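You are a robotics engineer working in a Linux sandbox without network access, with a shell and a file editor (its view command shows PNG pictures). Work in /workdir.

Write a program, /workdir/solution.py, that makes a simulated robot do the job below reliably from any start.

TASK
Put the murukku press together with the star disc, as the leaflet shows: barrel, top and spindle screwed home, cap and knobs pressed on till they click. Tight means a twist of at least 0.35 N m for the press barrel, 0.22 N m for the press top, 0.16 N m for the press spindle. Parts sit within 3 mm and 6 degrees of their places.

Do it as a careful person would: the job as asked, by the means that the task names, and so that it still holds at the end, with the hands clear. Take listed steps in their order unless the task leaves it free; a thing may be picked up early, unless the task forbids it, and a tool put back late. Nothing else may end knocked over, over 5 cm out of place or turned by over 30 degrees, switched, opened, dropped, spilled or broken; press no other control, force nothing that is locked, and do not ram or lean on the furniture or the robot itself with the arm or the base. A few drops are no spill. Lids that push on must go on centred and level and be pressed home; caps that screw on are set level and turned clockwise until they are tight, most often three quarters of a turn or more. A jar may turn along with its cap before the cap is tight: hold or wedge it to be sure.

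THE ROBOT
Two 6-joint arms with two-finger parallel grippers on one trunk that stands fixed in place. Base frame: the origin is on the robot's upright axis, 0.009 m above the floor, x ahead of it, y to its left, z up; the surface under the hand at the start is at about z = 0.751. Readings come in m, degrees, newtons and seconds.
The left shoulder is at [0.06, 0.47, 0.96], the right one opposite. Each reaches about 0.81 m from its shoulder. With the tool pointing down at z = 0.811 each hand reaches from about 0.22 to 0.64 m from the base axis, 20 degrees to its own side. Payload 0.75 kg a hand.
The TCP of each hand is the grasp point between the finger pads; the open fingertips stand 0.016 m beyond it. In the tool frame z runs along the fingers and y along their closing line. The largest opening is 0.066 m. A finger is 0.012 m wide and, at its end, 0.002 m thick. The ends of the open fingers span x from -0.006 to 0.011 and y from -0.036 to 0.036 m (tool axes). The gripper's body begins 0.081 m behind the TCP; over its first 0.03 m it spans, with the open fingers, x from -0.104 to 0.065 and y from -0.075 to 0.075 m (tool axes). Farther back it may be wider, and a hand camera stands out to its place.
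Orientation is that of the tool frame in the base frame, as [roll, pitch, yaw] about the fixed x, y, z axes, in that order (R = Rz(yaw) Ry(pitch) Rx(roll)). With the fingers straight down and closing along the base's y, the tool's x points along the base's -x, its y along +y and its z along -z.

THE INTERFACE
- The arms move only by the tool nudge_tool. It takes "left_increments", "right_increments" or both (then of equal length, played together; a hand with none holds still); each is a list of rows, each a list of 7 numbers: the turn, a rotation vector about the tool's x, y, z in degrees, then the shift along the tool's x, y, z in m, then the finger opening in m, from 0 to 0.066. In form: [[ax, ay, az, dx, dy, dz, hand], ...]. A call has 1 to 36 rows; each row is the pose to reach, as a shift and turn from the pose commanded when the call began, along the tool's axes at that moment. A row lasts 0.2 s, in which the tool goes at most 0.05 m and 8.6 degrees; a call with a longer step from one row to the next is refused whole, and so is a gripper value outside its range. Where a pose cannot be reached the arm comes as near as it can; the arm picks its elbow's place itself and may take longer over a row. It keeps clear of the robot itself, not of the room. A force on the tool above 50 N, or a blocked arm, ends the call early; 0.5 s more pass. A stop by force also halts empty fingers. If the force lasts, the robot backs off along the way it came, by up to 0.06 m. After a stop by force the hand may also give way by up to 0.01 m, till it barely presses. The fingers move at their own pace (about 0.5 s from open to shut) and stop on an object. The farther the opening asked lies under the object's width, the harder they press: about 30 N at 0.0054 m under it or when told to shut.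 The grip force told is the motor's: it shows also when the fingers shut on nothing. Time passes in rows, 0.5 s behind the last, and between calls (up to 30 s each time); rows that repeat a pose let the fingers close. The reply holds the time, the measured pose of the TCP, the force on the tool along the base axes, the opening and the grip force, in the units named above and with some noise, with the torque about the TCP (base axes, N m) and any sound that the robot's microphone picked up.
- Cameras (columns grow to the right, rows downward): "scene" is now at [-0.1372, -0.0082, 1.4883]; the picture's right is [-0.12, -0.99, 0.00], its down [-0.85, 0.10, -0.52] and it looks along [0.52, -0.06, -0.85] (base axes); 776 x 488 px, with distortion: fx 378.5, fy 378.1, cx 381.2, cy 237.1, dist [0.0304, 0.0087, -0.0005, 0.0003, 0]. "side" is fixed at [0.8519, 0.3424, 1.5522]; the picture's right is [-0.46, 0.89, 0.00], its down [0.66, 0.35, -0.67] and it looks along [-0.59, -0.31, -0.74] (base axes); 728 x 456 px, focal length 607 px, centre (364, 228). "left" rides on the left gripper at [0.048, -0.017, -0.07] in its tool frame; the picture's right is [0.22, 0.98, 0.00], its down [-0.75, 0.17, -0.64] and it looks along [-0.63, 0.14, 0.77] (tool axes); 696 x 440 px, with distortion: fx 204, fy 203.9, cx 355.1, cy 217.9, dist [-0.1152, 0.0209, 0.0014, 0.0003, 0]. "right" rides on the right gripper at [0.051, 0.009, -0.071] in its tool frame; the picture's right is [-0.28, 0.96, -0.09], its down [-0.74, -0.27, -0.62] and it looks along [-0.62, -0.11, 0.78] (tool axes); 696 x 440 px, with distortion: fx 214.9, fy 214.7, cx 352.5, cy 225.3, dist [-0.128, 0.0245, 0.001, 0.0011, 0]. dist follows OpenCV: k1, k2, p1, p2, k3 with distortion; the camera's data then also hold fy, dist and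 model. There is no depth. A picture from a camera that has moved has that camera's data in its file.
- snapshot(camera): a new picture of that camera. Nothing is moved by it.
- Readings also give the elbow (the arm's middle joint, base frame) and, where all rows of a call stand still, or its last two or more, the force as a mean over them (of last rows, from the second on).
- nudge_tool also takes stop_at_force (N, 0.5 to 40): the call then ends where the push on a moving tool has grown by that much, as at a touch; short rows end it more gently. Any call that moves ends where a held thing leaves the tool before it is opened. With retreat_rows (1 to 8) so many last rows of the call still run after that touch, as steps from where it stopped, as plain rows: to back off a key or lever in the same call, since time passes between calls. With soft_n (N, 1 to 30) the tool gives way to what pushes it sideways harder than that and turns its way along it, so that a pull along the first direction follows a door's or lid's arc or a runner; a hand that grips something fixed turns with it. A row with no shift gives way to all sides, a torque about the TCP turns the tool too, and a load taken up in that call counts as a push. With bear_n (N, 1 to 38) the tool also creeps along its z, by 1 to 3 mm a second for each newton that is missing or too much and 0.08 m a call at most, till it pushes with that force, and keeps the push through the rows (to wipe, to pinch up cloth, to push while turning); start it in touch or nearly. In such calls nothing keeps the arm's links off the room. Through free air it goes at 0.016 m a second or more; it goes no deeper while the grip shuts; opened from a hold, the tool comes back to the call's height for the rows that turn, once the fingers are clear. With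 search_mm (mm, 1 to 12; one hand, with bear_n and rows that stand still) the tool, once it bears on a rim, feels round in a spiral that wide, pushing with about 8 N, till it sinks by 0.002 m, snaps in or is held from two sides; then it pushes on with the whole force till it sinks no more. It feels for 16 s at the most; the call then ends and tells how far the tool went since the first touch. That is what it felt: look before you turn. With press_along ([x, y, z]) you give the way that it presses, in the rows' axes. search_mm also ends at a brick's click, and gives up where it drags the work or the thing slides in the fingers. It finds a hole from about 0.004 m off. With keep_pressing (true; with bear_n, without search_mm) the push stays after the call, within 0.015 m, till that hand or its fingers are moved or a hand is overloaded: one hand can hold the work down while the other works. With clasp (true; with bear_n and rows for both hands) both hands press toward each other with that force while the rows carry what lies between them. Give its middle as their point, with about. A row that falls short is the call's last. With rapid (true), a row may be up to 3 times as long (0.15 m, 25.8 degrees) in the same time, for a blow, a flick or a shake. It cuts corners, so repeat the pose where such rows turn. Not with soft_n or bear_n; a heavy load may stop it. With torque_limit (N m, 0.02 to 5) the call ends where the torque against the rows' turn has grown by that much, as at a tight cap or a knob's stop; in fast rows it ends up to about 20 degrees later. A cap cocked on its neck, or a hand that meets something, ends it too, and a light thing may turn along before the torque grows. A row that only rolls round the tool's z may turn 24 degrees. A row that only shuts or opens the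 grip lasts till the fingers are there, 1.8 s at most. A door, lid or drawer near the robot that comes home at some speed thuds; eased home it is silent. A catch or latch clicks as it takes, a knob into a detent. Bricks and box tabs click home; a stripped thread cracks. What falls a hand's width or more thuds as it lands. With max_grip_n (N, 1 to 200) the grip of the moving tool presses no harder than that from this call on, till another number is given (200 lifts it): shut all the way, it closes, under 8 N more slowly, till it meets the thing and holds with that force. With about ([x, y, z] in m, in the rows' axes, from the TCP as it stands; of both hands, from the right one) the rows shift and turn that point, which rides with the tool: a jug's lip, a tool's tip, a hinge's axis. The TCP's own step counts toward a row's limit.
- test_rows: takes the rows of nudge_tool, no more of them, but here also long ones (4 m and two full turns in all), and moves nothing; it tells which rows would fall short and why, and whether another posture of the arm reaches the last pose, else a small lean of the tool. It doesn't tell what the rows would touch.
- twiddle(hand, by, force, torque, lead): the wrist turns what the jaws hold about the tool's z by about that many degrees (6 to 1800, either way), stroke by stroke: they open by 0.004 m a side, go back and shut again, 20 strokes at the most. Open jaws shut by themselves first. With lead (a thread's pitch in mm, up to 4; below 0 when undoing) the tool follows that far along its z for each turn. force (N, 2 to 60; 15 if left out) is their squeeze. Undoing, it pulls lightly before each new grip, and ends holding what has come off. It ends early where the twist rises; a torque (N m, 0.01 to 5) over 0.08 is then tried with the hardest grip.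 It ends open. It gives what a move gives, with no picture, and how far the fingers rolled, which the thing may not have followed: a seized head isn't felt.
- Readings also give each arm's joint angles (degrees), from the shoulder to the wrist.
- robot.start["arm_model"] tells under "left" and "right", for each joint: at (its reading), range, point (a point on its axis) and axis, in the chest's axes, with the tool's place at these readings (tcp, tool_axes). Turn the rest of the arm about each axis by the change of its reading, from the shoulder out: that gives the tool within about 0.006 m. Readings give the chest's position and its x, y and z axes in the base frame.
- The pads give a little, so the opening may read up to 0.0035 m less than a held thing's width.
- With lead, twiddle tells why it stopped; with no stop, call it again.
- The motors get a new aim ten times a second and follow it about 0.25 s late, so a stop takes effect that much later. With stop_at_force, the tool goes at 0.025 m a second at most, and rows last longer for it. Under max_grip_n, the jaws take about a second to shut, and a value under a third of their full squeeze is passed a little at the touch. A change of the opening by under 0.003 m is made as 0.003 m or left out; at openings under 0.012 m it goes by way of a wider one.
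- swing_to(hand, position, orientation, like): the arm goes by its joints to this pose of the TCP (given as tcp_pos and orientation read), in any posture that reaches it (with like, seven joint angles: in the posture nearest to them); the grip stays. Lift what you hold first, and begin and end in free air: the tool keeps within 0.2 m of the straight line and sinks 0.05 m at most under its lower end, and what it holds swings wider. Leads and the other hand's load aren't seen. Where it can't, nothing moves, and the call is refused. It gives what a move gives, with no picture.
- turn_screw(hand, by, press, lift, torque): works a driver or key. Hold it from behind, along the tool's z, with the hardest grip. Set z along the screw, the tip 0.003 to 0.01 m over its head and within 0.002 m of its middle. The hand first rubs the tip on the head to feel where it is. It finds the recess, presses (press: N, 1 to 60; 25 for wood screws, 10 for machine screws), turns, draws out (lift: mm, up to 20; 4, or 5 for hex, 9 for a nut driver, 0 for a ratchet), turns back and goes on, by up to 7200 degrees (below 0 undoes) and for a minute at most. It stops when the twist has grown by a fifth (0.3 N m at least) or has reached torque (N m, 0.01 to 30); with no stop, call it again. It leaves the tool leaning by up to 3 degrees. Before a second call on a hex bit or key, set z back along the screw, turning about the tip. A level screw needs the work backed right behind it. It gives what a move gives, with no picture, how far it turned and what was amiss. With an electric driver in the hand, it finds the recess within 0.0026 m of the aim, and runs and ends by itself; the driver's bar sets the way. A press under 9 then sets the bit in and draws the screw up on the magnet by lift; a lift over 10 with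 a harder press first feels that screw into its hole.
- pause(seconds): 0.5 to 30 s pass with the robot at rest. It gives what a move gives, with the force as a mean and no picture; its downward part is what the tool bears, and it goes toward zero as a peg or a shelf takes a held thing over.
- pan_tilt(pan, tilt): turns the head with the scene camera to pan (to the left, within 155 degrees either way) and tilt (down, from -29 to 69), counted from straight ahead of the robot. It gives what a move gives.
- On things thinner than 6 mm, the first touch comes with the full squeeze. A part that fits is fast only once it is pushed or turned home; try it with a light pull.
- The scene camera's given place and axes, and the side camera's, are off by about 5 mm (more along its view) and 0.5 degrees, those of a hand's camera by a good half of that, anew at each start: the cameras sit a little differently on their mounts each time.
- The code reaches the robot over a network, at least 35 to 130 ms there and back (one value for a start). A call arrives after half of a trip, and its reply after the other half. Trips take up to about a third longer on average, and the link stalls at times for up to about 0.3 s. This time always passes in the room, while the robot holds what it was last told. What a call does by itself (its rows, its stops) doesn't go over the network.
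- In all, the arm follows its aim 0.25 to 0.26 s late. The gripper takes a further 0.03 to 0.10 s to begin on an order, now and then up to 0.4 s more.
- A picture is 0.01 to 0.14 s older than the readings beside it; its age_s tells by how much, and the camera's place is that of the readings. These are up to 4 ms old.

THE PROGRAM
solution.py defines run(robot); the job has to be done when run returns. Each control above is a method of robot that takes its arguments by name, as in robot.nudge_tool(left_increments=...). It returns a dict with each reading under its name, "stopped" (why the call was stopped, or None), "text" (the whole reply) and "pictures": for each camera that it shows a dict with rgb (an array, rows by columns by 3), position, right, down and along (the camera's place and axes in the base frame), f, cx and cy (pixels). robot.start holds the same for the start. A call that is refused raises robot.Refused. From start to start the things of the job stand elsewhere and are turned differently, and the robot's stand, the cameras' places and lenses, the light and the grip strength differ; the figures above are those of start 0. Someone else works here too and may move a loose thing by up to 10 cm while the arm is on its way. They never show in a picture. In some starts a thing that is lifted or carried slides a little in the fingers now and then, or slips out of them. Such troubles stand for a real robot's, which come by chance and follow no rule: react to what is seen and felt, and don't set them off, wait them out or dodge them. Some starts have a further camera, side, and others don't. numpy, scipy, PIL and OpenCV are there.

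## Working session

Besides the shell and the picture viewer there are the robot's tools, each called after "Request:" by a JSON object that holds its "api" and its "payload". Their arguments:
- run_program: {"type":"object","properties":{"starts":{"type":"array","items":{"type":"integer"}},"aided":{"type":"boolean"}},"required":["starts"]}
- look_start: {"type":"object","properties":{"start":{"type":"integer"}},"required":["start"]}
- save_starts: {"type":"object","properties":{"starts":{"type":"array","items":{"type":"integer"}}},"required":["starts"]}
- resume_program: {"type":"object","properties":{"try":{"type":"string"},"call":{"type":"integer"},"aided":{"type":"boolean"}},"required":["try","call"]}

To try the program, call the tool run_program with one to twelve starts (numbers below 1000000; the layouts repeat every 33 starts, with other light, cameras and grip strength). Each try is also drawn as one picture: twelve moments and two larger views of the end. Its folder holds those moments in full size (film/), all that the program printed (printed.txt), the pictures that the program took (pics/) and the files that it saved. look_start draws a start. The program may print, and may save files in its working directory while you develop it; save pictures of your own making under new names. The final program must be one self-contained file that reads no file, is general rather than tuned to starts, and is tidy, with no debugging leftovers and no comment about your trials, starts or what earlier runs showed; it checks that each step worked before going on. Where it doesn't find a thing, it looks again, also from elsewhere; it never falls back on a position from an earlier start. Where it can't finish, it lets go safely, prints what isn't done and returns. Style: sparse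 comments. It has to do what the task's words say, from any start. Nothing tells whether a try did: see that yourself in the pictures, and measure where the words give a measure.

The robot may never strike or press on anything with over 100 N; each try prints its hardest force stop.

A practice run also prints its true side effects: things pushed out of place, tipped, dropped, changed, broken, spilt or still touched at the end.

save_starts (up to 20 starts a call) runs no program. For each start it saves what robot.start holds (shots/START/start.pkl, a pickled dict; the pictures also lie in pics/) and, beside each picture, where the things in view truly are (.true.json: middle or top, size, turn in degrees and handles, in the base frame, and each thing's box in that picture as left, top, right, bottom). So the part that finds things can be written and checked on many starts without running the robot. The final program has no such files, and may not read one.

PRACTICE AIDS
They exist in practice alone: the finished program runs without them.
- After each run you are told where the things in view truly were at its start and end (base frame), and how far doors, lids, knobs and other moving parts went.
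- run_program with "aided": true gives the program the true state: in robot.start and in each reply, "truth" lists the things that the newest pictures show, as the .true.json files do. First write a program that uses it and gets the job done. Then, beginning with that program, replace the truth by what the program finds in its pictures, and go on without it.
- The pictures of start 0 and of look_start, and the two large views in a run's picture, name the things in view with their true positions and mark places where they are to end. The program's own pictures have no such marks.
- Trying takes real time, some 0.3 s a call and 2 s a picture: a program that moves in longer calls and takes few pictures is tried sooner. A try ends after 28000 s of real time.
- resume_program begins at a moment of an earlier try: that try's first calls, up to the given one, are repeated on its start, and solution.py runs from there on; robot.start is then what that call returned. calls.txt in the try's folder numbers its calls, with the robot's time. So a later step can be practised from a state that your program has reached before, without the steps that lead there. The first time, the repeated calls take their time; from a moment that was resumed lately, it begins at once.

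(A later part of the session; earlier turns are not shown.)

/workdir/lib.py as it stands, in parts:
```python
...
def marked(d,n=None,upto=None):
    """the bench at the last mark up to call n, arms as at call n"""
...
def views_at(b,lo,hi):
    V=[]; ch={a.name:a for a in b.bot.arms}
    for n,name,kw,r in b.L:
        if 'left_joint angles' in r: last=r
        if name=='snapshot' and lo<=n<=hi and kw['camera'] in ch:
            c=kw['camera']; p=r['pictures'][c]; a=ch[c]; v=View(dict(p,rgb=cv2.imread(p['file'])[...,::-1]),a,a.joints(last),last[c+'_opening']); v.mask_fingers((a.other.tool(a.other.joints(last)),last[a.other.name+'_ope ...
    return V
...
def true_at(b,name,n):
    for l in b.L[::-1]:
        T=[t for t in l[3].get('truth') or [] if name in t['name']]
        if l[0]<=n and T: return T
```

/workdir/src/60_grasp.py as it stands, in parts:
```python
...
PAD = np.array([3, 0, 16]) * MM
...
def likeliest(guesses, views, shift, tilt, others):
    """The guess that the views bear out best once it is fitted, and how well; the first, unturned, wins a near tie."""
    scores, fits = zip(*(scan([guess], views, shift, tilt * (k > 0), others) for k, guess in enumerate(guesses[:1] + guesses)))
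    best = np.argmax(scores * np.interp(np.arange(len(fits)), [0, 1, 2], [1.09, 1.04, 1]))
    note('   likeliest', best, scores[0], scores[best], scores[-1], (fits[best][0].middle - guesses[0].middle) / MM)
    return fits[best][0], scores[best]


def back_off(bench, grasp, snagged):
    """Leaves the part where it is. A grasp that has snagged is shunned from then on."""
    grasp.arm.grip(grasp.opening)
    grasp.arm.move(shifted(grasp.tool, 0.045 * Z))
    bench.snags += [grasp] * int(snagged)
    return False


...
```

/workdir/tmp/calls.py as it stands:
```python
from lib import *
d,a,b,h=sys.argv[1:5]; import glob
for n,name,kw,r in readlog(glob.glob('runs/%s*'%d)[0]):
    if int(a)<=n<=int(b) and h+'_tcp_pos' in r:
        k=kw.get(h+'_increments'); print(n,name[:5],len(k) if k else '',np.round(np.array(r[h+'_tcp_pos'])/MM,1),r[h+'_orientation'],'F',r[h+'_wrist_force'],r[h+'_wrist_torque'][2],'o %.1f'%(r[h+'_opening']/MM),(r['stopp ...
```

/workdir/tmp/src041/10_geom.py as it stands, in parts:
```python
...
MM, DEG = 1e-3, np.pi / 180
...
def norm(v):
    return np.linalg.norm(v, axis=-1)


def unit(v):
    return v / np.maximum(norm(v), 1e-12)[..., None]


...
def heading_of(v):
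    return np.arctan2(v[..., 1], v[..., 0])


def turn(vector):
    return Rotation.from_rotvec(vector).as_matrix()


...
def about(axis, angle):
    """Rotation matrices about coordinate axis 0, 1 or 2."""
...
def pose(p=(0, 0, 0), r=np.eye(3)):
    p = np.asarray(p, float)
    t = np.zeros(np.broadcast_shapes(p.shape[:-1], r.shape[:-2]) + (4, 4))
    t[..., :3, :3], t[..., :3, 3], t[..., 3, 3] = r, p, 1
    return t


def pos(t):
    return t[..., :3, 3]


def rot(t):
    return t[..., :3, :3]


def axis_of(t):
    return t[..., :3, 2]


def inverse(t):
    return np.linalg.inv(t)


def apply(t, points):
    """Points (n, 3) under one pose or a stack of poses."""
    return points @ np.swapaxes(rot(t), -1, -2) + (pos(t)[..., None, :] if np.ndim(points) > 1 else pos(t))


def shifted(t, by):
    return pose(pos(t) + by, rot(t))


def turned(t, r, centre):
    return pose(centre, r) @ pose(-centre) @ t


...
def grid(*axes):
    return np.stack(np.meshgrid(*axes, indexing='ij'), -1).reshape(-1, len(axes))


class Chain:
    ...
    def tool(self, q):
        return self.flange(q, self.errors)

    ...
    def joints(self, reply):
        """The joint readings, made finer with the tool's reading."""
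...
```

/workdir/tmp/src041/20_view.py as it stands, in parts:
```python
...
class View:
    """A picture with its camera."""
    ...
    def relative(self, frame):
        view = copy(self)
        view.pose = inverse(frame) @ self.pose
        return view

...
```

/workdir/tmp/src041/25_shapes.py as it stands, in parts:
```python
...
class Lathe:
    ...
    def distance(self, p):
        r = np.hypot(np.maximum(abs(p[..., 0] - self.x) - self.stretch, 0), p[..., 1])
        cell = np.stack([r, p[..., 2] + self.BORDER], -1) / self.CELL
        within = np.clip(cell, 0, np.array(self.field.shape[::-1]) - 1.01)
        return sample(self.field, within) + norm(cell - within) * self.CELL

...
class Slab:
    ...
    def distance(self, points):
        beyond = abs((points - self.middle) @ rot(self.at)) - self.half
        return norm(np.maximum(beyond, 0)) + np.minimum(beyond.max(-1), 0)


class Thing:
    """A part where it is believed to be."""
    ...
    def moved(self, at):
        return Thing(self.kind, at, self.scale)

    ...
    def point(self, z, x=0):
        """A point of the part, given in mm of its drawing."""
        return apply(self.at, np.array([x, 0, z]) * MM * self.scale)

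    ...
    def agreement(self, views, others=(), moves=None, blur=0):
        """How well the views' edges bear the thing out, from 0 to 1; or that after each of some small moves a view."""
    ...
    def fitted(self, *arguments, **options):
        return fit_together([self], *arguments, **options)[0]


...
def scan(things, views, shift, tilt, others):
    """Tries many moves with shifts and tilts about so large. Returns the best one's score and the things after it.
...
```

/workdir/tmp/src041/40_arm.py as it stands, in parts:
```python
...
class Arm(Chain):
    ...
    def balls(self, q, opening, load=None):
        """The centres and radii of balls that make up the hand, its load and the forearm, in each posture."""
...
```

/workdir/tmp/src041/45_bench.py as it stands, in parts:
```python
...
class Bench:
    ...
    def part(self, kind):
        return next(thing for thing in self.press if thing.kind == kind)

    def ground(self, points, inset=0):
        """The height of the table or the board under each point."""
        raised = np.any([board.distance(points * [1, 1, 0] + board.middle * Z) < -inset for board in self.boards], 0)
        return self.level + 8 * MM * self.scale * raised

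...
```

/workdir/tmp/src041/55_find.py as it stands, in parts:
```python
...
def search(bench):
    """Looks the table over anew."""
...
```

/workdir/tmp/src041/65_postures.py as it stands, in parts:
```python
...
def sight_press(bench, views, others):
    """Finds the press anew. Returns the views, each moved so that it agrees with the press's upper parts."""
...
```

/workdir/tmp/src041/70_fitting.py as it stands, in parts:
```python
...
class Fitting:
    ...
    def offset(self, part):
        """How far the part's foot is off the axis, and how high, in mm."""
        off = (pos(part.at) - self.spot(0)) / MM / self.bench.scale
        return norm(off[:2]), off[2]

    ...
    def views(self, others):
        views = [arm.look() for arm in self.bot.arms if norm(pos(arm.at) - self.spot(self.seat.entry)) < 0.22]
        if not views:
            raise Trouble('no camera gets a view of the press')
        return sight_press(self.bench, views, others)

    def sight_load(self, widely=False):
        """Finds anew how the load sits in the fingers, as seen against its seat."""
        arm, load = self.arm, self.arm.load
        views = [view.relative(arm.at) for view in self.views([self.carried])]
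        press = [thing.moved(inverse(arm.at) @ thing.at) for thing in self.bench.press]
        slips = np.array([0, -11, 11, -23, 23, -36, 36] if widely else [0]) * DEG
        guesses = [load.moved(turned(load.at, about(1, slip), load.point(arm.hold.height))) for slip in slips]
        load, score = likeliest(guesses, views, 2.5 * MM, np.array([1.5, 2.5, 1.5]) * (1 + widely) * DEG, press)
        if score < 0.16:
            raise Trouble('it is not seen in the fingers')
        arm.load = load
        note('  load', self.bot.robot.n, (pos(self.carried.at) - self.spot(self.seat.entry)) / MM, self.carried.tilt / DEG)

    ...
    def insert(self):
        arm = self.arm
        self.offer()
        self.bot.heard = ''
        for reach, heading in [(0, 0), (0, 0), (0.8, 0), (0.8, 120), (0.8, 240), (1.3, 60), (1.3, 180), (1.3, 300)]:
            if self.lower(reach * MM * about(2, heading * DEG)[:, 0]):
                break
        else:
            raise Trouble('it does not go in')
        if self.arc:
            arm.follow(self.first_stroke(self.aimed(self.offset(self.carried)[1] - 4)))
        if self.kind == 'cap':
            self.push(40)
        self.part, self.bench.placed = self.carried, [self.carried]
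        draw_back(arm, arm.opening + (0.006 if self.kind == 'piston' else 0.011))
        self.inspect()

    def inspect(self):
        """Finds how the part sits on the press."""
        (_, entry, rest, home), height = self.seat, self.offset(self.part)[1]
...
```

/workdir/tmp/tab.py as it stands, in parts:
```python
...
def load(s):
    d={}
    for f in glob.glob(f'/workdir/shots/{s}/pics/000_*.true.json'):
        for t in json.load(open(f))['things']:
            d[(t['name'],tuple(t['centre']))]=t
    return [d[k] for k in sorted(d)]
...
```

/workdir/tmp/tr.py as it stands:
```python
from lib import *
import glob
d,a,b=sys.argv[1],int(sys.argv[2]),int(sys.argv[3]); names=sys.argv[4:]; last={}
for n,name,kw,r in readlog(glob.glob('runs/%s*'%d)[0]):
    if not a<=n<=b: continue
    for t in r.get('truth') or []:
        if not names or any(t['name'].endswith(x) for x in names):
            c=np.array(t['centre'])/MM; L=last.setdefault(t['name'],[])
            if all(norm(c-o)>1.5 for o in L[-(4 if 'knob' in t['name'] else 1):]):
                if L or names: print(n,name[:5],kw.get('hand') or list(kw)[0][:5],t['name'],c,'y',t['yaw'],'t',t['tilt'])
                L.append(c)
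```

View /workdir/tmp/a.png

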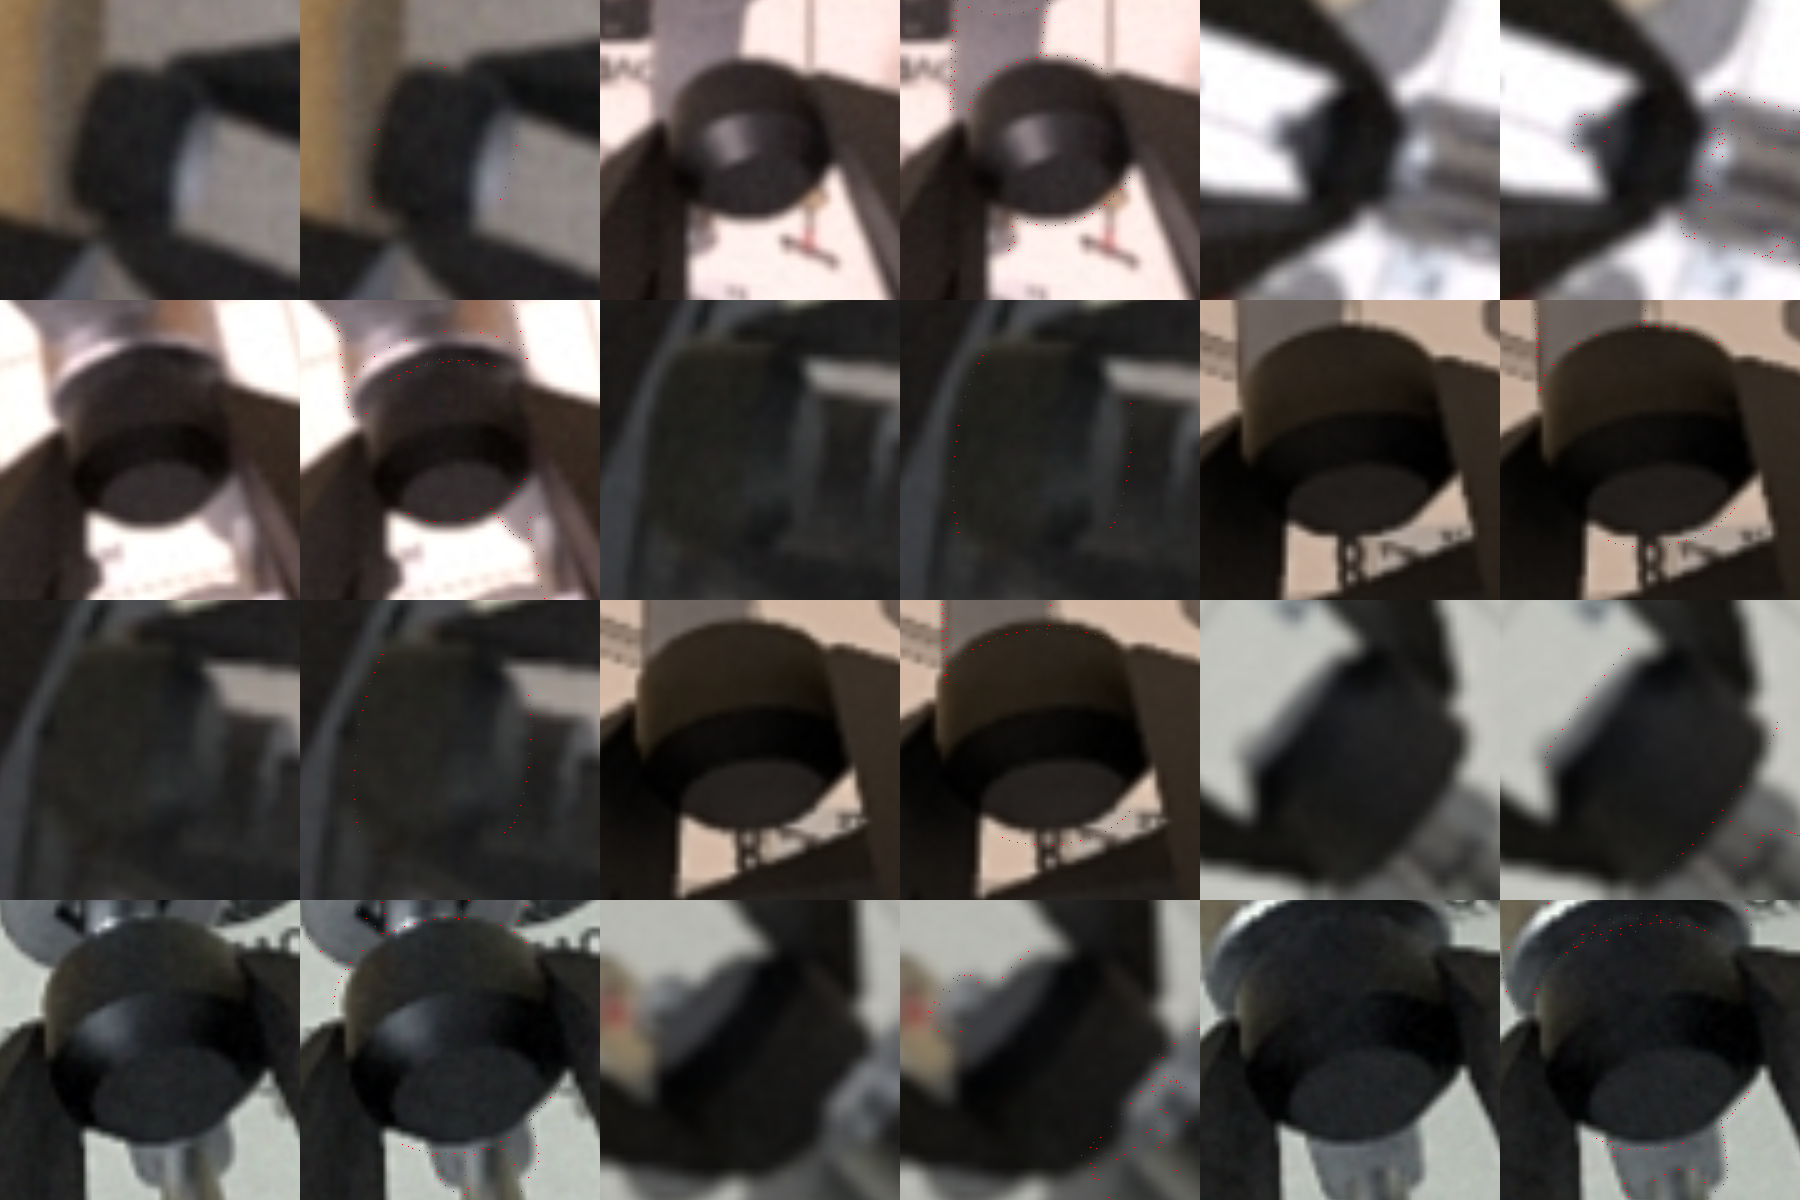

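```bash
cd /workdir; sed -n '/def edges_in/,/^$/p;/def agreement/,/^$/p' src/25_shapes.py; sed -n '/^def group_agreement/,$p' src/25_shapes.py; sed -n '/def mask_fingers/,/^$/p;/def relative/,/^$/p' src/20_view.py
```

```text
    def edges_in(self, view, others=()):
        points, tangents = self.edges(pos(view.pose), 2 * view.scale_at(self.middle), others)
        seen = view.shows(points)
        return points[seen], tangents[seen]

    def agreement(self, views, others=(), moves=None, blur=0):
        """How well the views' edges bear the thing out, from 0 to 1; or that after each of some small moves a view."""
        matches, count = np.zeros(moves[0].shape[:-2] if moves else ()), 10
        for view, move in zip(views, moves or [np.eye(4)] * len(views)):
            edges = self.edges_in(view, others)
            for (points, tangents), weight in ((edges, 1), (self.stripes_in(view), len(edges[0]) / 160)):
                matches += weight * view.edge_match(points, tangents, move, blur) if len(points) else 0
            count += len(edges[0])
        return matches / count

def group_agreement(things, views, others, *arguments):
    return np.mean([t.agreement(views, [o for o in (*things, *others) if o is not t], *arguments) for t in things], 0)


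def scan(things, views, shift, tilt, others):
    """Tries many moves with shifts and tilts about so large. Returns the best one's score and the things after it.

    Two cameras' lines of sight never quite meet, so the gap between them is sought as well."""
    chance, steps, middle = np.random.default_rng(), np.zeros((1, 7)), things[-1].middle
    gaps = np.outer([0.5, -0.5], unit(np.cross(pos(views[0].pose) - middle, pos(views[-1].pose) - middle)))
    spread = np.r_[shift * np.ones(3), tilt * np.ones(3), 0.8 * MM]
    count = 25 * np.count_nonzero(spread) ** 2
    for share, blur in ((1, 2.5), (0.5, 2), (0.3, 1.4), (0.18, 1), (0.1, 0.6)):
        steps = np.vstack([steps, chance.choice(steps, count) + share * spread * chance.normal(size=(count, 7))])
        moves = pose(middle + steps[:, :3], turn(steps[:, 3:6])) @ pose(-middle)
        scores = group_agreement(things, views, others, [shifted(moves, steps[:, 6:] * gap) for gap in gaps], blur)
        order = np.argsort(0.002 * norm(steps / (spread + 1e-9)) ** 2 - scores)
        steps = steps[order[:20]]
    views = [view.relative(pose(steps[0, 6] * gap)) for view, gap in zip(views, gaps)]
    things = fit_together([t.moved(moves[order[0]] @ t.at) for t in things], views, shift, tilt / 3, (2, 1.3, 1), others)
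    return group_agreement(things, views, others), things


def fit_together(things, views, shift, tilt=0, reaches=(3, 1.5, 1), others=(), growth=0):
    """The things, moved as one onto their edges in the views; shift, tilt and growth tell how far they may be off."""
    middle = things[-1].middle

    def placed(x):
        r = turn(x[3:6])
        return [Thing(t.kind, pose(middle + x[:3] + (1 + x[6]) * r @ (pos(t.at) - middle), r @ rot(t.at)),
                      t.scale * (1 + x[6])) for t in things]

    def edges(x):
        group = placed(x)
        for view in views:
            found = [t.edges_in(view, [o for o in (*group, *others) if o is not t]) for t in group]
            points, tangents = (np.vstack(column) for column in zip(*found))
            local = (points - middle - x[:3]) @ turn(x[3:6]) / (1 + x[6])
            yield view, lambda y, local=local: middle + y[:3] + (1 + y[6]) * local @ turn(y[3:6]).T, tangents

    spread = np.r_[shift * np.ones(3), tilt * np.ones(3), growth] + 1e-6
    return placed(fit_edges(edges, np.zeros(7), spread, reaches)[0])
    def mask_fingers(self, *hands):
        """Marks what is hidden by the camera's own fingers, and by those of these hands (pose, opening)."""
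        h, w = self.free.shape
        self.free = np.pad(np.ones((h - 6, w - 6), np.uint8), 3)
        rays = self.rays(grid(np.arange(1.5, h, 4), np.arange(1.5, w, 4))[:, ::-1])
        for tool, opening in ((self.chain.tool(self.q), self.opening), *hands):
            for side in (1, -1):
                corners = apply(tool, (FINGER.reshape(-1, 3) + opening / 2 * Y) * [1, side, 1])
                cone = ConvexHull(np.vstack([corners - pos(self.pose), 0 * X]))
                outside = (rays @ cone.equations[abs(cone.equations[:, 3]) < 1e-9, :3].T).max(1)
                self.free &= cv2.resize(outside.reshape(-1, (w + 2) // 4), (w, h)) > 0.014

    def relative(self, frame):
        view = copy(self)
        view.pose = inverse(frame) @ self.pose
        return view
```

```bash
cd /workdir; cat > tmp/c2.py <<'E'
from lib import *
import re,glob
KIND=sys.argv[1]; NM={'cap':'spindle cap','knob':'wooden knob'}[KIND]
out=[]
for f in sorted(glob.glob('runs/04[01]_*/out.txt')):
    d=f.split('/')[1]; t=open(f).read()
    if '==== '+KIND not in t: continue
    t=t.split('==== '+KIND)[1].split('====')[0]; m=re.search(r' load \d+',t)
    if not m: continue
    t=re.split('TROUBLE|INSPECT',t[m.start():])[0]; ns=[int(x) for x in re.findall(r'load (\d+)',t)][:5]
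    b=marked(d,ns[0]); L=b.L
    def goto(n):
        b.bot.reply=dict([l[3] for l in L if l[0]<=n and 'left_joint angles' in l[3]][-1])
        for a in b.bot.arms: a.q=a.joints(b.bot.reply)
    g=[l for l in L if l[0]<ns[0] and 'max_grip_n' in l[2] and list(l[2].values())[0][-1][6]==0][-1]
    arm=b.bot.arms['right' in list(g[2])[0]]; goto(g[0]-1)
    V=views_at(b,g[0]-12,g[0])[-2:]; c=true_at(b,NM,g[0]-1); tp=apply(arm.at,PAD); c=min(c,key=lambda c:norm(tp-c['centre']))
    if c['tilt']>3: print(d,'tilted'); continue
    seen=Thing(KIND,pose(),b.scale); seen=seen.moved(pose([*tp[:2],b.ground(tp[None])[0]]))
    for k in range(2): seen,s=likeliest([seen],V,np.array([4,4,.3])*MM,0,[])
    held=seen.moved(inverse(arm.at)@seen.at); gp=held.point(7)
    held=held.moved(shifted(turned(held.at,turn(np.cross(axis_of(held.at),unit(axis_of(held.at)*[1,0,1]))),gp),-gp*Y))
    for n in ns:
        goto(n); V=views_at(b,n-2,n); car=held.moved(arm.at@held.at); V=sight_press(b,V,[car])
        c=true_at(b,NM,n)[0]; s=true_at(b,'press spindle',n)[0]; tr=b.part('spindle').middle+np.array(c['centre'])-s['centre']
        V=sorted(V,key=lambda v:v.chain is not arm)
        for v in V: v.chain=None; v.truth=None
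        out.append((d,n,(car.kind,car.at,car.scale),[(t.kind,t.at,t.scale) for t in b.press],[{k:x for k,x in vars(v).items() if k in('rgb','free') or not(isinstance(x,np.ndarray) and x.size>1e4)} for v in V],tr,c['tilt'],arm.at))
pickle.dump(out,open('tmp/%ss.pkl'%KIND,'wb')); print(len(out))
E
./py tmp/c2.py cap; cat > tmp/c3.py <<'E'
from lib import *
R=[]
for d,n,car,press,VV,tr,tilt,at in pickle.load(open('tmp/caps.pkl','rb')):
    car=Thing(*car); press=[Thing(*t) for t in press]; V=[]
    for x in VV: v=View.__new__(View); vars(v).update(x); V.append(v)
    fr=about(2,heading_of(rot(at)[:,1])-90*DEG)
    E=[car,car.fitted(V[:1],.7*MM,others=press),car.fitted(V,.4*MM,others=press),car.fitted(V,.8*MM,others=press),scan([car],V,.8*MM,0,press)[1][0],scan([car],V,2.5*MM,0,press)[1][0]]
    gs=[car.moved(turned(car.at,turn(s*DEG*rot(at)[:,1]),car.point(7))) for s in (0,-11,11,-23,23)]
    w,ws=likeliest(gs,V,2.5*MM,4*DEG,press); o,os_=likeliest(gs,V[:1],1*MM,4*DEG,press)
    e=np.array([(t.middle-tr)@fr/MM for t in E]); r=ws/E[2].agreement(V,press); r2=os_/E[1].agreement(V[:1],press); R.append(e)
    if r>1.12 or r2>1.1 or abs(e[2]).max()>2: print(d,n,tilt,'%.0f'%(car.tilt/DEG),e[0].round(1),e[2].round(1),e[5].round(1),'%.2f %.0f | %.2f %.0f'%(r,w.tilt/DEG,r2,o.tilt/DEG))
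R=np.array(R); print(R.mean(0)); print(R.std(0)); print(abs(R).max(0))
E
./py tmp/c3.py
```

```text
56
040_start15 996 1 0 [ 1.1  0.9 -0.8] [ 0.5  0.9 -1.2] [ 0.2  0.6 -1.3] 1.21 7 | 1.31 0
040_start15 999 6 6 [ 1.4  0.1 -0.7] [ 0.8  0.3 -1.3] [ 0.5  0.2 -1.3] 1.15 3 | 1.24 6
040_start15 1009 1 7 [ 1.   0.3 -0.4] [ 0.4  0.3 -1.4] [-3.6  0.3 -0.8] 1.65 33 | 1.37 7
040_start19 815 0 0 [ 0.2 -0.3 -1.2] [ 0.4 -0.1 -1.1] [ 0.3  0.3 -1.1] 1.15 2 | 1.21 0
040_start19 818 3 3 [ 0.4 -0.7 -0.3] [ 0.4 -0.8 -0.3] [-0.2 -0.7 -0.5] 0.99 3 | 1.59 3
040_start19 833 4 3 [ 0.3 -0.7 -0.8] [-0.2 -0.6 -1. ] [-0.8 -0.3 -1.1] 1.40 8 | 1.84 3
040_start19 837 3 3 [ 1.3 -0.7 -0.2] [ 1.  -0.5 -0.5] [ 0.2 -0.4 -0.9] 1.04 3 | 1.56 3
040_start41 1211 1 0 [-0.9 -0.8 -2.3] [-0.2 -0.6 -2. ] [-1.1  0.  -0.3] 1.49 9 | 1.08 0
040_start41 1219 8 9 [ 0.3 -0.3 -2.4] [ 0.9 -0.4 -2.1] [ 1.2 -1.  -1.6] 1.11 9 | 1.04 9
040_start41 1222 8 9 [ 0.3 -1.2 -2.2] [ 0.7 -1.1 -2. ] [ 1.  -1.4 -1.8] 1.13 2 | 1.06 9
040_start41 1232 8 9 [ 0.4 -1.  -2.2] [ 0.7 -0.9 -1.8] [ 0.4 -0.9 -1.4] 1.29 3 | 1.04 9
040_start41 1235 8 9 [ 0.1 -1.2 -2.5] [ 0.7 -0.9 -2.2] [ 1.5 -1.5 -2.2] 1.19 2 | 1.06 9
040_start42 948 0 0 [ 0.7 -0.2 -1.4] [ 0.4 -0.5 -0.7] [ 0.2 -0.6 -0.6] 1.10 4 | 1.15 3
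040_start42 957 0 0 [ 1.6  0.1 -1.4] [ 1.2 -0.1 -0.7] [ 1.2 -0.4 -0.6] 1.14 19 | 1.37 24
040_start47 812 0 0 [ 0.6  0.1 -1.6] [ 0.6  0.3 -0.7] [ 0.2  0.2 -0.6] 1.09 0 | 1.12 0
040_start47 815 0 0 [ 0.3 -0.1 -2. ] [ 0.5 -0.1 -0.9] [ 0.5  0.1 -0.6] 1.16 0 | 1.02 0
041_start33 754 0 0 [ 1.1  0.1 -0.4] [ 0.2  0.6 -0.3] [-0.1  0.7 -0.2] 1.09 0 | 1.12 0
041_start33 757 2 2 [ 2.  -0.2 -0.3] [ 1.   0.1 -0.3] [ 0.4  0.2 -0.5] 1.18 2 | 1.32 13
041_start35 930 1 0 [ 1.4  0.2 -0.5] [ 0.9 -0.  -0.5] [ 0.9 -0.2 -0.5] 1.11 0 | 1.10 0
041_start35 945 1 1 [ 1.8 -0.1 -0.8] [ 1.9 -0.3 -0.6] [ 0.8 -0.2  0.3] 1.89 1 | 1.04 1
041_start36 1079 0 0 [ 2.5 -0.6 -2.1] [ 3.1 -0.7 -1.6] [1.  0.6 0.6] 1.16 0 | 1.04 0
041_start36 1082 0 0 [ 2.3 -0.4 -1.9] [ 2.9 -0.8 -1.3] [1.1 0.3 0.8] 1.29 9 | 1.09 0
041_start36 1092 7 7 [ 2.8 -0.4 -2.4] [ 3.2 -0.8 -1.9] [ 5.6 -0.6 -3.2] 1.88 7 | 1.15 18
041_start36 1096 6 6 [ 2.2 -0.2 -2. ] [ 2.4 -0.4 -1.9] [0.2 0.4 0. ] 1.18 6 | 1.06 6
041_start36 1111 7 7 [ 2.1 -0.6 -2.2] [ 2.  -0.7 -2. ] [-2.1  1.  -0.3] 1.59 7 | 1.43 35
041_start38 844 1 0 [ 0.8  0.3 -0.8] [ 0.4  0.4 -0.5] [ 0.3  0.6 -0.5] 1.02 0 | 1.11 0
041_start38 847 1 0 [ 0.2  0.4 -0.4] [-0.3  0.3 -0.1] [-0.4  0.2 -0.1] 1.01 0 | 1.10 0
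041_start39 764 0 0 [ 0.8  0.5 -2. ] [ 0.8  0.8 -2.2] [-0.4  0.7 -1.1] 1.32 9 | 1.04 0
041_start39 774 1 1 [ 0.8  0.3 -1.2] [ 0.9  0.7 -1.7] [-0.2  0.4 -0.6] 1.13 1 | 1.00 1
041_start48 669 0 0 [ 1.5  0.4 -2.5] [ 1.9 -0.1 -2.6] [ 0.6 -0.1 -1.2] 1.38 0 | 1.05 0
041_start48 681 0 0 [ 1.7 -0.2 -2.4] [ 1.8 -0.4 -2.2] [ 1.8 -1.  -2.1] 0.99 0 | 1.00 0
041_start50 996 0 0 [ 1.7  0.2 -1.5] [ 1.8 -0.1 -1.7] [ 0.5  0.3 -0.6] 1.12 0 | 1.08 0
041_start51 739 1 0 [ 1.8 -0.4 -1.6] [ 1.4 -0.1 -1.3] [ 0.5  0.4 -0.6] 1.40 4 | 1.03 0
041_start51 742 4 3 [ 2.   0.3 -1.1] [ 1.6  0.4 -1.4] [ 1.1  0.8 -0.9] 1.17 3 | 1.05 3
041_start51 753 8 9 [ 1.5 -0.5 -1.7] [ 1.3 -0.1 -1.5] [-7.1  0.8  2.8] 1.41 9 | 1.41 33
041_start51 757 4 5 [ 2.4 -0.2 -1.8] [ 2.1  0.1 -2.2] [ 2.5  0.5 -2.5] 1.29 6 | 1.03 5
041_start51 774 8 10 [ 2.5 -0.1 -1.3] [ 2.2  0.4 -1.5] [-6.2  1.8  2.9] 1.41 10 | 1.25 35
041_start70 729 0 0 [-0.  -0.3  1.1] [-0.  -0.1  0.6] [ 3.4 -0.6 -3. ] 1.29 14 | 1.46 0
041_start70 742 10 10 [-1.1 -0.3  1.1] [-1.  -0.2  1.2] [ 3.2 -1.1 -2. ] 1.50 4 | 1.56 10
041_start70 745 9 9 [-0.7 -0.   1. ] [-0.8  0.1  0.6] [ 3.  -0.9 -1.4] 1.55 2 | 1.67 9
041_start70 763 11 11 [-0.4 -0.2  0.9] [-0.5 -0.2  0.7] [-6.8  0.2  3.9] 1.82 11 | 1.63 34
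041_start70 767 10 10 [-0.4  0.2  0.6] [-0.2  0.4  0.5] [ 3.2 -0.3 -1.8] 1.61 3 | 1.65 10
041_start76 783 0 0 [ 2.6  0.5 -1.3] [ 2.3  0.4 -1.1] [ 0.4  0.7 -0.3] 2.00 2 | 1.02 0
041_start76 786 0 0 [ 2.6 -0.1 -2. ] [ 2.6 -0.2 -1.7] [ 0.5 -0.1 -0.7] 1.54 0 | 1.03 0
041_start76 799 0 1 [ 1.9 -0.1 -1.4] [ 2.  -0.1 -1.3] [-2.  -0.3 -1.6] 1.63 9 | 2.18 29
041_start79 799 0 0 [ 2.1 -0.3 -1.1] [ 1.5 -0.4 -1.3] [ 1.6 -1.3 -1.6] 1.23 8 | 1.17 0
041_start79 812 1 1 [ 0.6  0.3 -0.2] [-0.1  0.3 -0.3] [ 1.5 -0.1 -1.8] 1.17 13 | 1.00 1
[[ 1.11 -0.11 -1.19]
 [ 1.19 -0.15 -1.31]
 [ 0.97 -0.09 -1.09]
 [ 0.93 -0.08 -1.11]
 [ 0.61 -0.04 -0.89]
 [ 0.25 -0.01 -0.75]]
[[0.96 0.45 0.96]
 [0.94 0.49 0.84]
 [0.97 0.47 0.82]
 [1.03 0.53 0.81]
 [1.07 0.58 0.81]
 [2.15 0.65 1.21]]
[[2.84 1.2  2.55]
 [3.16 1.17 2.45]
 [3.17 1.13 2.56]
 [3.34 1.17 2.7 ]
 [5.35 1.51 3.16]
 [7.07 1.79 3.86]]
```

```bash
cd /workdir; cat > tmp/c4.py <<'E'
from lib import *
R=[];N=[]
def est(car,V,press,pr,blur,gr=.04):
    a=car.fitted(V[:1],.7*MM,others=press,growth=gr); a=car.moved(shifted(car.at,a.middle-car.middle))
    s=[unit(a.middle-pos(v.pose)) for v in V]
    st=grid(np.arange(-5,5.1,.25),np.arange(-2,2.1,.25)); mv=st@np.array([s[0],unit(np.cross(*s))])*MM
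    sc=a.agreement(V[1:],press,[pose(mv)],blur)-pr*((st*[1,1.5])**2).sum(1); k=sc.argmax()
    return a.moved(shifted(a.at,(st[k]*[1,.5])@np.array([s[0],unit(np.cross(*s))])*MM)),sc[k]
for d,n,car,press,VV,tr,tilt,at in pickle.load(open('tmp/caps.pkl','rb')):
    car=Thing(*car); press=[Thing(*t) for t in press]; V=[]
    for x in VV: v=View.__new__(View); vars(v).update(x); V.append(v)
    fr=about(2,heading_of(rot(at)[:,1])-90*DEG)
    E=[est(car,V,press,pr,bl) for pr,bl in[(1,1),(.005,1),(.015,1),(.03,1),(.005,2),(.015,2)]]
    e=np.array([(t.middle-tr)@fr/MM for t,_ in E]); R.append(e); h=(tr-[p for p in press if p.kind=='spindle'][0].point(81))[2]/MM-6; N.append(h)
    if abs(e[2]).max()>1.5: print(d,n,'h%.0f'%h,e[0].round(1),e[1].round(1),e[2].round(1),'%.2f'%E[2][1])
R=np.array(R); N=np.array(N)
for m in (N>1,N<=1): print(np.c_[R[m].mean(0),R[m].std(0),abs(R[m]).max(0)])
E
./py tmp/c4.py
```

```text
040_start41 1211 h27 [-0.3 -0.6 -1.7] [-1.9  0.2 -0.2] [-1.7  0.1 -0.4] 0.31
040_start42 957 h-6 [ 1.7 -0.3 -1. ] [ 2.  -0.6 -1. ] [ 1.8 -0.5 -0.9] 0.27
040_start47 824 h-5 [ 0.5  0.1 -1.7] [-0.6  0.5 -0.7] [ 0.7 -0.1 -1.8] 0.27
041_start48 681 h-5 [ 1.8 -0.5 -2.2] [ 1.4 -0.3 -1.9] [ 1.6 -0.4 -2. ] 0.23
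041_start76 799 h-6 [ 1.9 -0.2 -1. ] [ 0.3  0.4 -0.5] [ 1.9 -0.2 -1. ] 0.26
041_start79 812 h-6 [ 0.2  0.2 -0.6] [ 1.8 -0.4 -1.8] [ 1.6 -0.1 -1.7] 0.16
[[ 1.04 -0.05 -1.24  0.99  0.46  0.75  3.03  1.07  2.27]
 [ 0.04  0.18 -0.52  0.7   0.36  0.55  1.86  0.79  1.34]
 [ 0.17  0.13 -0.6   0.67  0.37  0.54  1.67  0.79  1.38]
 [ 0.3   0.07 -0.69  0.68  0.4   0.55  1.56  0.82  1.58]
 [ 0.21  0.14 -0.64  0.66  0.37  0.58  1.61  0.79  1.44]
 [ 0.43  0.06 -0.79  0.72  0.4   0.61  1.81  0.91  1.74]]
[[ 1.09 -0.21 -1.29  1.    0.43  0.59  3.08  1.01  2.17]
 [ 0.26 -0.04 -0.7   1.06  0.46  0.76  2.18  1.19  1.93]
 [ 0.58 -0.14 -0.91  0.95  0.4   0.64  1.91  0.96  2.01]
 [ 0.7  -0.15 -1.    0.97  0.41  0.57  2.25  0.97  2.01]
 [ 0.5  -0.06 -0.88  0.95  0.38  0.57  1.96  1.02  1.76]
 [ 0.8  -0.14 -1.08  0.97  0.42  0.5   2.87  0.97  1.85]]
```

```bash
cd /workdir; cat > tmp/e44.py <<'E'
from tmp.ed import *
sub('60','''def back_off(bench''','''def crossing(thing, views, others):
    """A held thing too small to show its distance and tilt: where the second view sees it on the first's line of sight."""
    sight, steps = unit(thing.middle - pos(views[0].pose)), grid(*[np.arange(-5, 5.1, 0.25)] * 2)
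    for view, way in zip(views, (np.cross(sight, Y), sight)):
        shifts = steps @ [way, 0.6 * Y] * MM
        scores = thing.agreement([view], others, [pose(shifts)], 1.2) - 0.012 * norm(steps) ** 2
        fit = thing.moved(shifted(thing.at, shifts[scores.argmax()])).fitted(views[:1], 0.7 * MM, others=others, growth=0.04)
        thing = thing.moved(shifted(thing.at, fit.middle - thing.middle))
    return thing, thing.agreement(views, others)


def back_off(bench''')
sub('70','''        slips = np.array([0, -11, 11, -23, 23, -36, 36] if widely else [0]) * DEG
        guesses = [load.moved(turned(load.at, about(1, slip), load.point(arm.hold.height))) for slip in slips]
        load, score = likeliest(guesses, views, 2.5 * MM, np.array([1.5, 2.5, 1.5]) * (1 + widely) * DEG, press)
''','''        if self.kind == 'cap':
            hovering = self.offset(self.carried)[1] > self.seat.entry + 2
            load, score = crossing(load, sorted(views, key=lambda view: view.chain is not arm)[:1 + hovering], press)
        else:
            slips = np.array([0, -11, 11, -23, 23, -36, 36] if widely else [0]) * DEG
            guesses = [load.moved(turned(load.at, about(1, slip), load.point(arm.hold.height))) for slip in slips]
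            load, score = likeliest(guesses, views, 2.5 * MM, np.array([1.5, 2.5, 1.5]) * (1 + widely) * DEG, press)
''')
E
PYTHONPATH=. python tmp/e44.py; cat > tmp/c5.py <<'E'
from lib import *
R=[];N=[];last=None;S=[]
for d,n,car,press,VV,tr,tilt,at in pickle.load(open('tmp/caps.pkl','rb')):
    car=Thing(*car); press=[Thing(*t) for t in press]; V=[]
    for x in VV: v=View.__new__(View); vars(v).update(x); V.append(v.relative(at))
    if d!=last: load=car.moved(inverse(at)@car.at)
    last=d; fr=about(2,heading_of(rot(at)[:,1])-90*DEG)
    h=(tr-[p for p in press if p.kind=='spindle'][0].point(81))[2]/MM-6; N.append(h)
    load,s=crossing(load,V[:1+(h>2)],[t.moved(inverse(at)@t.at) for t in press]); S.append(s)
    e=(apply(at,load.middle)-tr)@fr/MM; R.append(e)
    if abs(e).max()>1.6 or s<.25: print(d,n,'h%.0f'%h,e,s)
R=np.array(R); N=np.array(N); print(min(S))
for m in (N>1,N<=1): print(R[m].mean(0),R[m].std(0),abs(R[m]).max(0))
E
./py tmp/c5.py; ./show 041_start36 'down\|   press\|twist\|push\|likel\|watch' | sed -n '/==== barrel/,/INSPECT/p' | cut -c1-100 | head -40
```

```text
040_start15 1009 h-5 [-1.17  1.65 -1.58] 0.3141325149388659
040_start19 833 h-0 [-0.05  0.03 -1.27] 0.21107516362664605
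041_start76 799 h-6 [-1.24 -0.32 -0.88] 0.2191927979928581
0.21107516362664605
[ 0.15  0.1  -0.61] [0.64 0.4  0.53] [1.57 0.95 1.37]
[-0.03  0.01 -0.75] [0.7  0.53 0.47] [1.46 1.65 1.58]
==== barrel
 grasp 1.96 left (48 50 9) 90 False
 route -5.15
spindle 0.451
stars (0.475 0.319)
FOUND True 216
 grasp 1.81 left (48 50 9) 90 False
 at [ 0.2 0.3 -0.1] 3.6
 grip 0.134
 route -7.07
 load 236 [-0.5 -0.6 24.2] 0.745 T [ 1 2 100] y39 t0 S [420 -53] y-89
 load 239 [1.3 1.2 8. ] 0.545 T [ 2 4 84] y39 t0 S [420 -53] y-89
 settled False [-0.3 0.5 1.7]
 load 254 [ 0.6 -0.9 0.6] 0.211 T [ 1 2 76] y38 t0 S [420 -53] y-89
 load 257 [-0.2 1.2 6.7] 0.0774 T [ 0 3 83] y38 t0 S [420 -53] y-89
 settled True [ 0.1 -0.2 1.5]
 load 268 [-0. -0.2 0.9] 0.484 T [ 1 2 77] y38 t0 S [420 -53] y-89
 load 271 [ 0.4 -0.6 5.7] 0.184 T [ 1 1 82] y38 t0 S [420 -53] y-89
 settled True [0.6 0.2 1.3]
 load 283 [ 0.5 -0.3 1.2] 0.816 T [ 1 2 77] y37 t1 S [420 -53] y-89
 load 286 [ 1. -0.5 6.7] 0.289 T [ 1 2 83] y38 t0 S [420 -53] y-89
 settled True [-0.2 0.7 4.5]
 load 294 [-1.1 -0.5 0.9] 0.407 T [ 0 2 76] y38 t0 S [420 -53] y-89
 load 297 [-0. 0.3 6.6] 0.114 T [ 0 2 83] y37 t0 S [420 -53] y-89
 settled False [-1.2 -1.8 1.7]
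 load 314 [-0.7 -1.8 -1.8] 0.417 T [ 0 0 74] y37 t0 S [420 -52] y-89
 load 318 [ 0.1 -0.5 5.4] 0.491 T [ 1 1 82] y37 t1 S [420 -52] y-89
 settled True [0.9 1. 3.6]
 load 325 [1.4 0.4 1.2] 0.255 T [ 2 2 77] y37 t0 S [420 -52] y-89
 load 328 [-0.1 2.3 3.3] 0.152 T [ 1 3 79] y37 t0 S [420 -52] y-89
 settled False [-1.6 -0.2 3.6]
 load 345 [-1.1 -1.4 -2. ] 0.215 T [ 0 0 74] y41 t0 S [419 -51] y-89
 load 349 [ 0.2 -1.6 6.2] 1.07 T [ 0 1 82] y42 t1 S [419 -51] y-89
 settled True [ 0.8 -0.8 2.2]
 load 357 [ 1.1 -1.6 0.6] 0.697 T [ 1 1 77] y38 t1 S [419 -51] y-89
TROUBLE 357 it does not go in T [ 1 1 77] y38 t1 S [419 -51] y-89
 load 359 [ 0.7 -1.3 1. ] 0.697 T [ 1 1 77] y38 t1 S [419 -51] y-89
 grasp 0.416 left (48 50 9) 50 False
 at [ 0.4 0.1 -0.9] 3.3
 grip 0.0341
```

```bash
cd /workdir; for s in 35 51; do ./py tmp/tr.py 041_start$s 1 2000 stand | awk '{print $1,$2,$3,$6,$7,$8}' | tr '\n' ';'; echo; grep "MARK" runs/041_start$s/out.txt | awk '{print $2,$3}' | tr '\n' ';'; echo; done; ./py tmp/tr.py 041_start36 1 2000 'spindle board' | cut -c1-70;  grep "MARK" runs/041_start36/out.txt | awk '{print $2,$3}' | tr '\n' ';'; ./py tmp/tr.py 041_start70 1 700 'disc board' | cut -c1-70
```

```text
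1 swing left [430. 33. 804.];162 nudge left_ [432. 32. 804.];200 nudge left_ [431. 34. 804.];218 nudge left_ [431. 36. 804.];464 nudge left_ [428. 36. 804.];494 nudge left_ [429. 38. 804.];621 nudge left_ [430. 35. 804.];640 nudge left_ [428. 34. 804.];689 nudge left_ [426. 34. 804.];715 nudge left_ [424. 35. 804.];1005 swing left [424. 9. 804.];
survey 92;disc 125;barrel 237;piston 387;top 512;spindle 748;handle 820;cap 994;knob 1059;knob 1133;
1 swing left [ 428. -110.;275 nudge right [ 425. -110.;472 nudge right [ 426. -112.;502 nudge right [ 428. -118.;629 nudge right [ 431. -131.;634 nudge right [ 431. -133.;640 nudge right [ 430. -134.;642 nudge right [ 430. -136.;645 nudge right [ 431. -138.;
survey 166;disc 202;barrel 295;piston 382;top 522;spindle 658;handle 721;
1 swing left spindle board [ 401. -283.  785.] y -100.0 t 0
718 nudge right spindle board [ 399. -285.  785.] y -100.0 t 0
721 nudge right spindle board [ 396. -287.  785.] y -100.0 t 0
723 nudge right spindle board [ 382. -294.  785.] y -96.0 t 0
survey 93;disc 129;barrel 503;piston 564;top 671;spindle 898;handle 1059;cap 1127;knob 1224;knob 1307;6 swing left disc board [469.  72. 773.] y -83.0 t 0
195 nudge right disc board [472.  74. 773.] y -83.0 t 0
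199 nudge right disc board [470.  73. 773.] y -83.0 t 0
```

```bash
cd /workdir; ./py tmp/calls.py 041_start35 1002 1007 left | cut -c1-190;  ./show 041_start35 'xx' | sed -n '/==== knob/,/ load/p' | head -14 | cut -c1-100; ./py tmp/calls.py 041_start36 714 725 right | cut -c1-130; ./show 041_start36 'down\|   press\|twist\|push\|watch' | sed -n '/==== spindle/,/ load/p' | cut -c1-100; ./show 041_start51 'down\|   press\|push\|watch\|likel' | sed -n '/stroke 61/,/TIGHT/p' | cut -c1-130 | head -24
```

```text
1002 nudge 2 [335.2  82.4 786.2] [178.3, -40.3, -99.2] F [-4.9, 5.7, 3.4] -0.23 o 35.8  
1003 nudge 2 [335.7  81.6 786.1] [178.6, -40.4, -99.5] F [-6.7, 5.9, 4.5] 0.06 o 21.2  
1004 nudge 9 [334.2  83.6 828.7] [178.0, -40.1, -99.0] F [-1.3, 0.3, -6.0] 0.19 o 21.2  
1005 swing  [ 391.4   80.9 1060.4] [-179.9, 50.6, 89.3] F [-6.1, 3.3, -4.8] 0.17 o 21.2  
1006 swing  [ 462.    79.2 1039.1] [-177.7, 50.0, 91.3] F [-12.1, 6.4, -3.4] 0.22 o 21.2  
1007 nudge  [ 462.5   79.  1039.2] [-177.7, 50.1, 91.2] F [-11.9, 5.7, -3.8] 0.21 o 21.2  
==== knob
 grasp 1.2 left (20.5 22.8 5) 50 False
 likeliest 0 0.669 0.669 0.369 [-0.5 0.2 0.2]
 likeliest 0 0.706 0.706 0.394 [ 0. -0. 0.2]
 at [ 0.5 -0.3 0.3] 3.4
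 grip -0.153
 watch right 0.13 22 120 15 0.00248 1
 press -0.0125 0.339 3 [ 0.2 -26.3] [0.6 0.7]
 likeliest 0 0.726 0.726 0.35 [ 0.5 -0.2 -0.1]
 load 1013 [-3.9 31.5 23.2] 0.0694 T [ 38 62 221] y90 t0 S [424 9] y179
==== knob
 grasp 2.04 right (20.5 22.8 5) 100 False
 likeliest 0 0.498 0.498 0.374 [ 0.2 -0. -0.1]
 likeliest 0 0.561 0.561 0.385 [-0.2 -0.1 -0. ]
715 nudge 5 [ 465.1 -187.2  822.1] [-177.5, 18.2, 75.9] F [1.6, 1.2, 3.2] -0.03 o 24.8  
717 nudge 4 [ 464.7 -184.3  807.2] [-177.0, 18.9, 78.2] F [-9.3, -8.2, 4.3] -0.08 o 24.8  
718 nudge 2 [ 465.1 -183.9  801.7] [-176.9, 18.9, 78.3] F [-8.9, -6.4, 4.8] 0.0 o 25.2  
719 nudge 2 [ 465.8 -183.2  797.7] [-177.1, 18.9, 77.9] F [-10.0, -8.5, 2.4] 0.09 o 25.0  
720 nudge 2 [ 464.8 -184.   797.5] [-176.7, 19.2, 78.3] F [-4.4, -3.2, 0.9] -0.01 o 24.8  
721 nudge 2 [ 463.7 -185.4  798.5] [-176.3, 19.7, 78.3] F [-10.6, -9.8, 0.9] 0.06 o 24.8  
722 nudge 2 [ 464.  -185.1  798.2] [-176.5, 19.8, 77.7] F [-7.1, -6.6, 2.6] 0.0 o 24.8  
723 nudge 2 [ 464.4 -183.5  798.1] [-176.4, 19.5, 77.6] F [-12.0, -9.5, 2.7] 0.1 o 9.4  
724 nudge 9 [ 464.6 -185.5  843.8] [-176.4, 19.4, 78.5] F [4.7, 4.7, -6.4] 0.03 o 9.4  
725 nudge 1 [ 465.6 -184.6  856.4] [-176.4, 19.4, 78.4] F [0.7, -0.6, -7.1] 0.0 o 9.4  
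==== spindle
 grasp 6.74 right (68 10.5 3) 60 True
 likeliest 2 0.264 0.339 0.339 [ -2.5 -11.6 -0.1]
 grasp 5.77 right (13 10.8 3) 120 True
 likeliest 2 0.125 0.251 0.251 [-6.8 -3.6 -0.1]
 grasp 7.17 right (68 10.5 3) 60 True
 likeliest 2 0.188 0.343 0.343 [-4.8 -2.7 0. ]
 grasp 3.56 right (55 22 4) 80 False
 likeliest 2 0.159 0.254 0.254 [ 3.2 2.2 -0.1]
 grasp 7.68 right (68 10.5 3) 60 True
 likeliest 2 0.206 0.258 0.258 [-3.6 4. -0.1]
 grasp 5.36 right (13 10.8 3) 120 True
 likeliest 0 0.225 0.225 0.222 [-0.9 -0.7 0. ]
 likeliest 1 0.173 0.206 0.207 [-0.1 2.7 -0.1]
 at [-0.3 -0.5 -0.9] 2.6
 grip -0.501
 grasp 1.5 left (55 22 4) 80 False
 likeliest 2 0.165 0.345 0.345 [5.3 6.1 0. ]
 grasp 1.22 left (55 22 4) 50 False
 likeliest 1 0.221 0.343 0.103 [ 0.3 -1.9 -0.2]
 likeliest 1 0.354 0.397 0.136 [-0.6 0.6 0.1]
 at [-0.2 0.2 -0.2] 3.1
 grip 0.095
 likeliest 1 0.201 0.338 0.126 [-1.5 0.7 0.4]
 load 761 [10.9 -3.3 32.2] 11.4 T [ 3 -1 199] y-174 t13 S [415 -49] y-179
```

```bash
cd /workdir; cat > tmp/r2.py <<'E'
from lib import *
d,n,side=sys.argv[1],int(sys.argv[2]),int(sys.argv[3])
b=marked(d,n-1); a=b.bot.arms[side]; l=b.L[n]; assert l[0]==n
q1=a.joints(l[3]); ends=np.array([a.q,q1]); print(ends/DEG, l[3]['clock']-b.L[n-1][3]['clock'], l[3]['text'][-300:] if len(sys.argv)>4 else '')
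print([(t.kind,round(heading_of(rot(t.at)[:,0])/DEG)) for t in b.press if t.kind=='handle'],true_at(b,'handle',n-1)[0]['yaw'],true_at(b,'handle',n)[0]['yaw'])
for s in np.linspace(0,1,21):
    q=ends[0]+s*(ends[1]-ends[0]); P,r=a.balls(q[None],a.opening); D=[(t.distance(P)[0]-r) for t in b.press]; j,k=np.unravel_index(np.argmin(D),np.shape(D))
    print('%.2f'%s,pos(a.tool(q))/MM,'%.1f'%(D[j][k]/MM),b.press[j].kind,apply(inverse(a.tool(q)),P[0,k])/MM)
E
./py tmp/r2.py 041_start35 1005 0 x
```

```text
Traceback (most recent call last):
  File "/workdir/tmp/r2.py", line 3, in <module>
    b=marked(d,n-1); a=b.bot.arms[side]; l=b.L[n]; assert l[0]==n
                                                          ^^^^^^^
AssertionError
```

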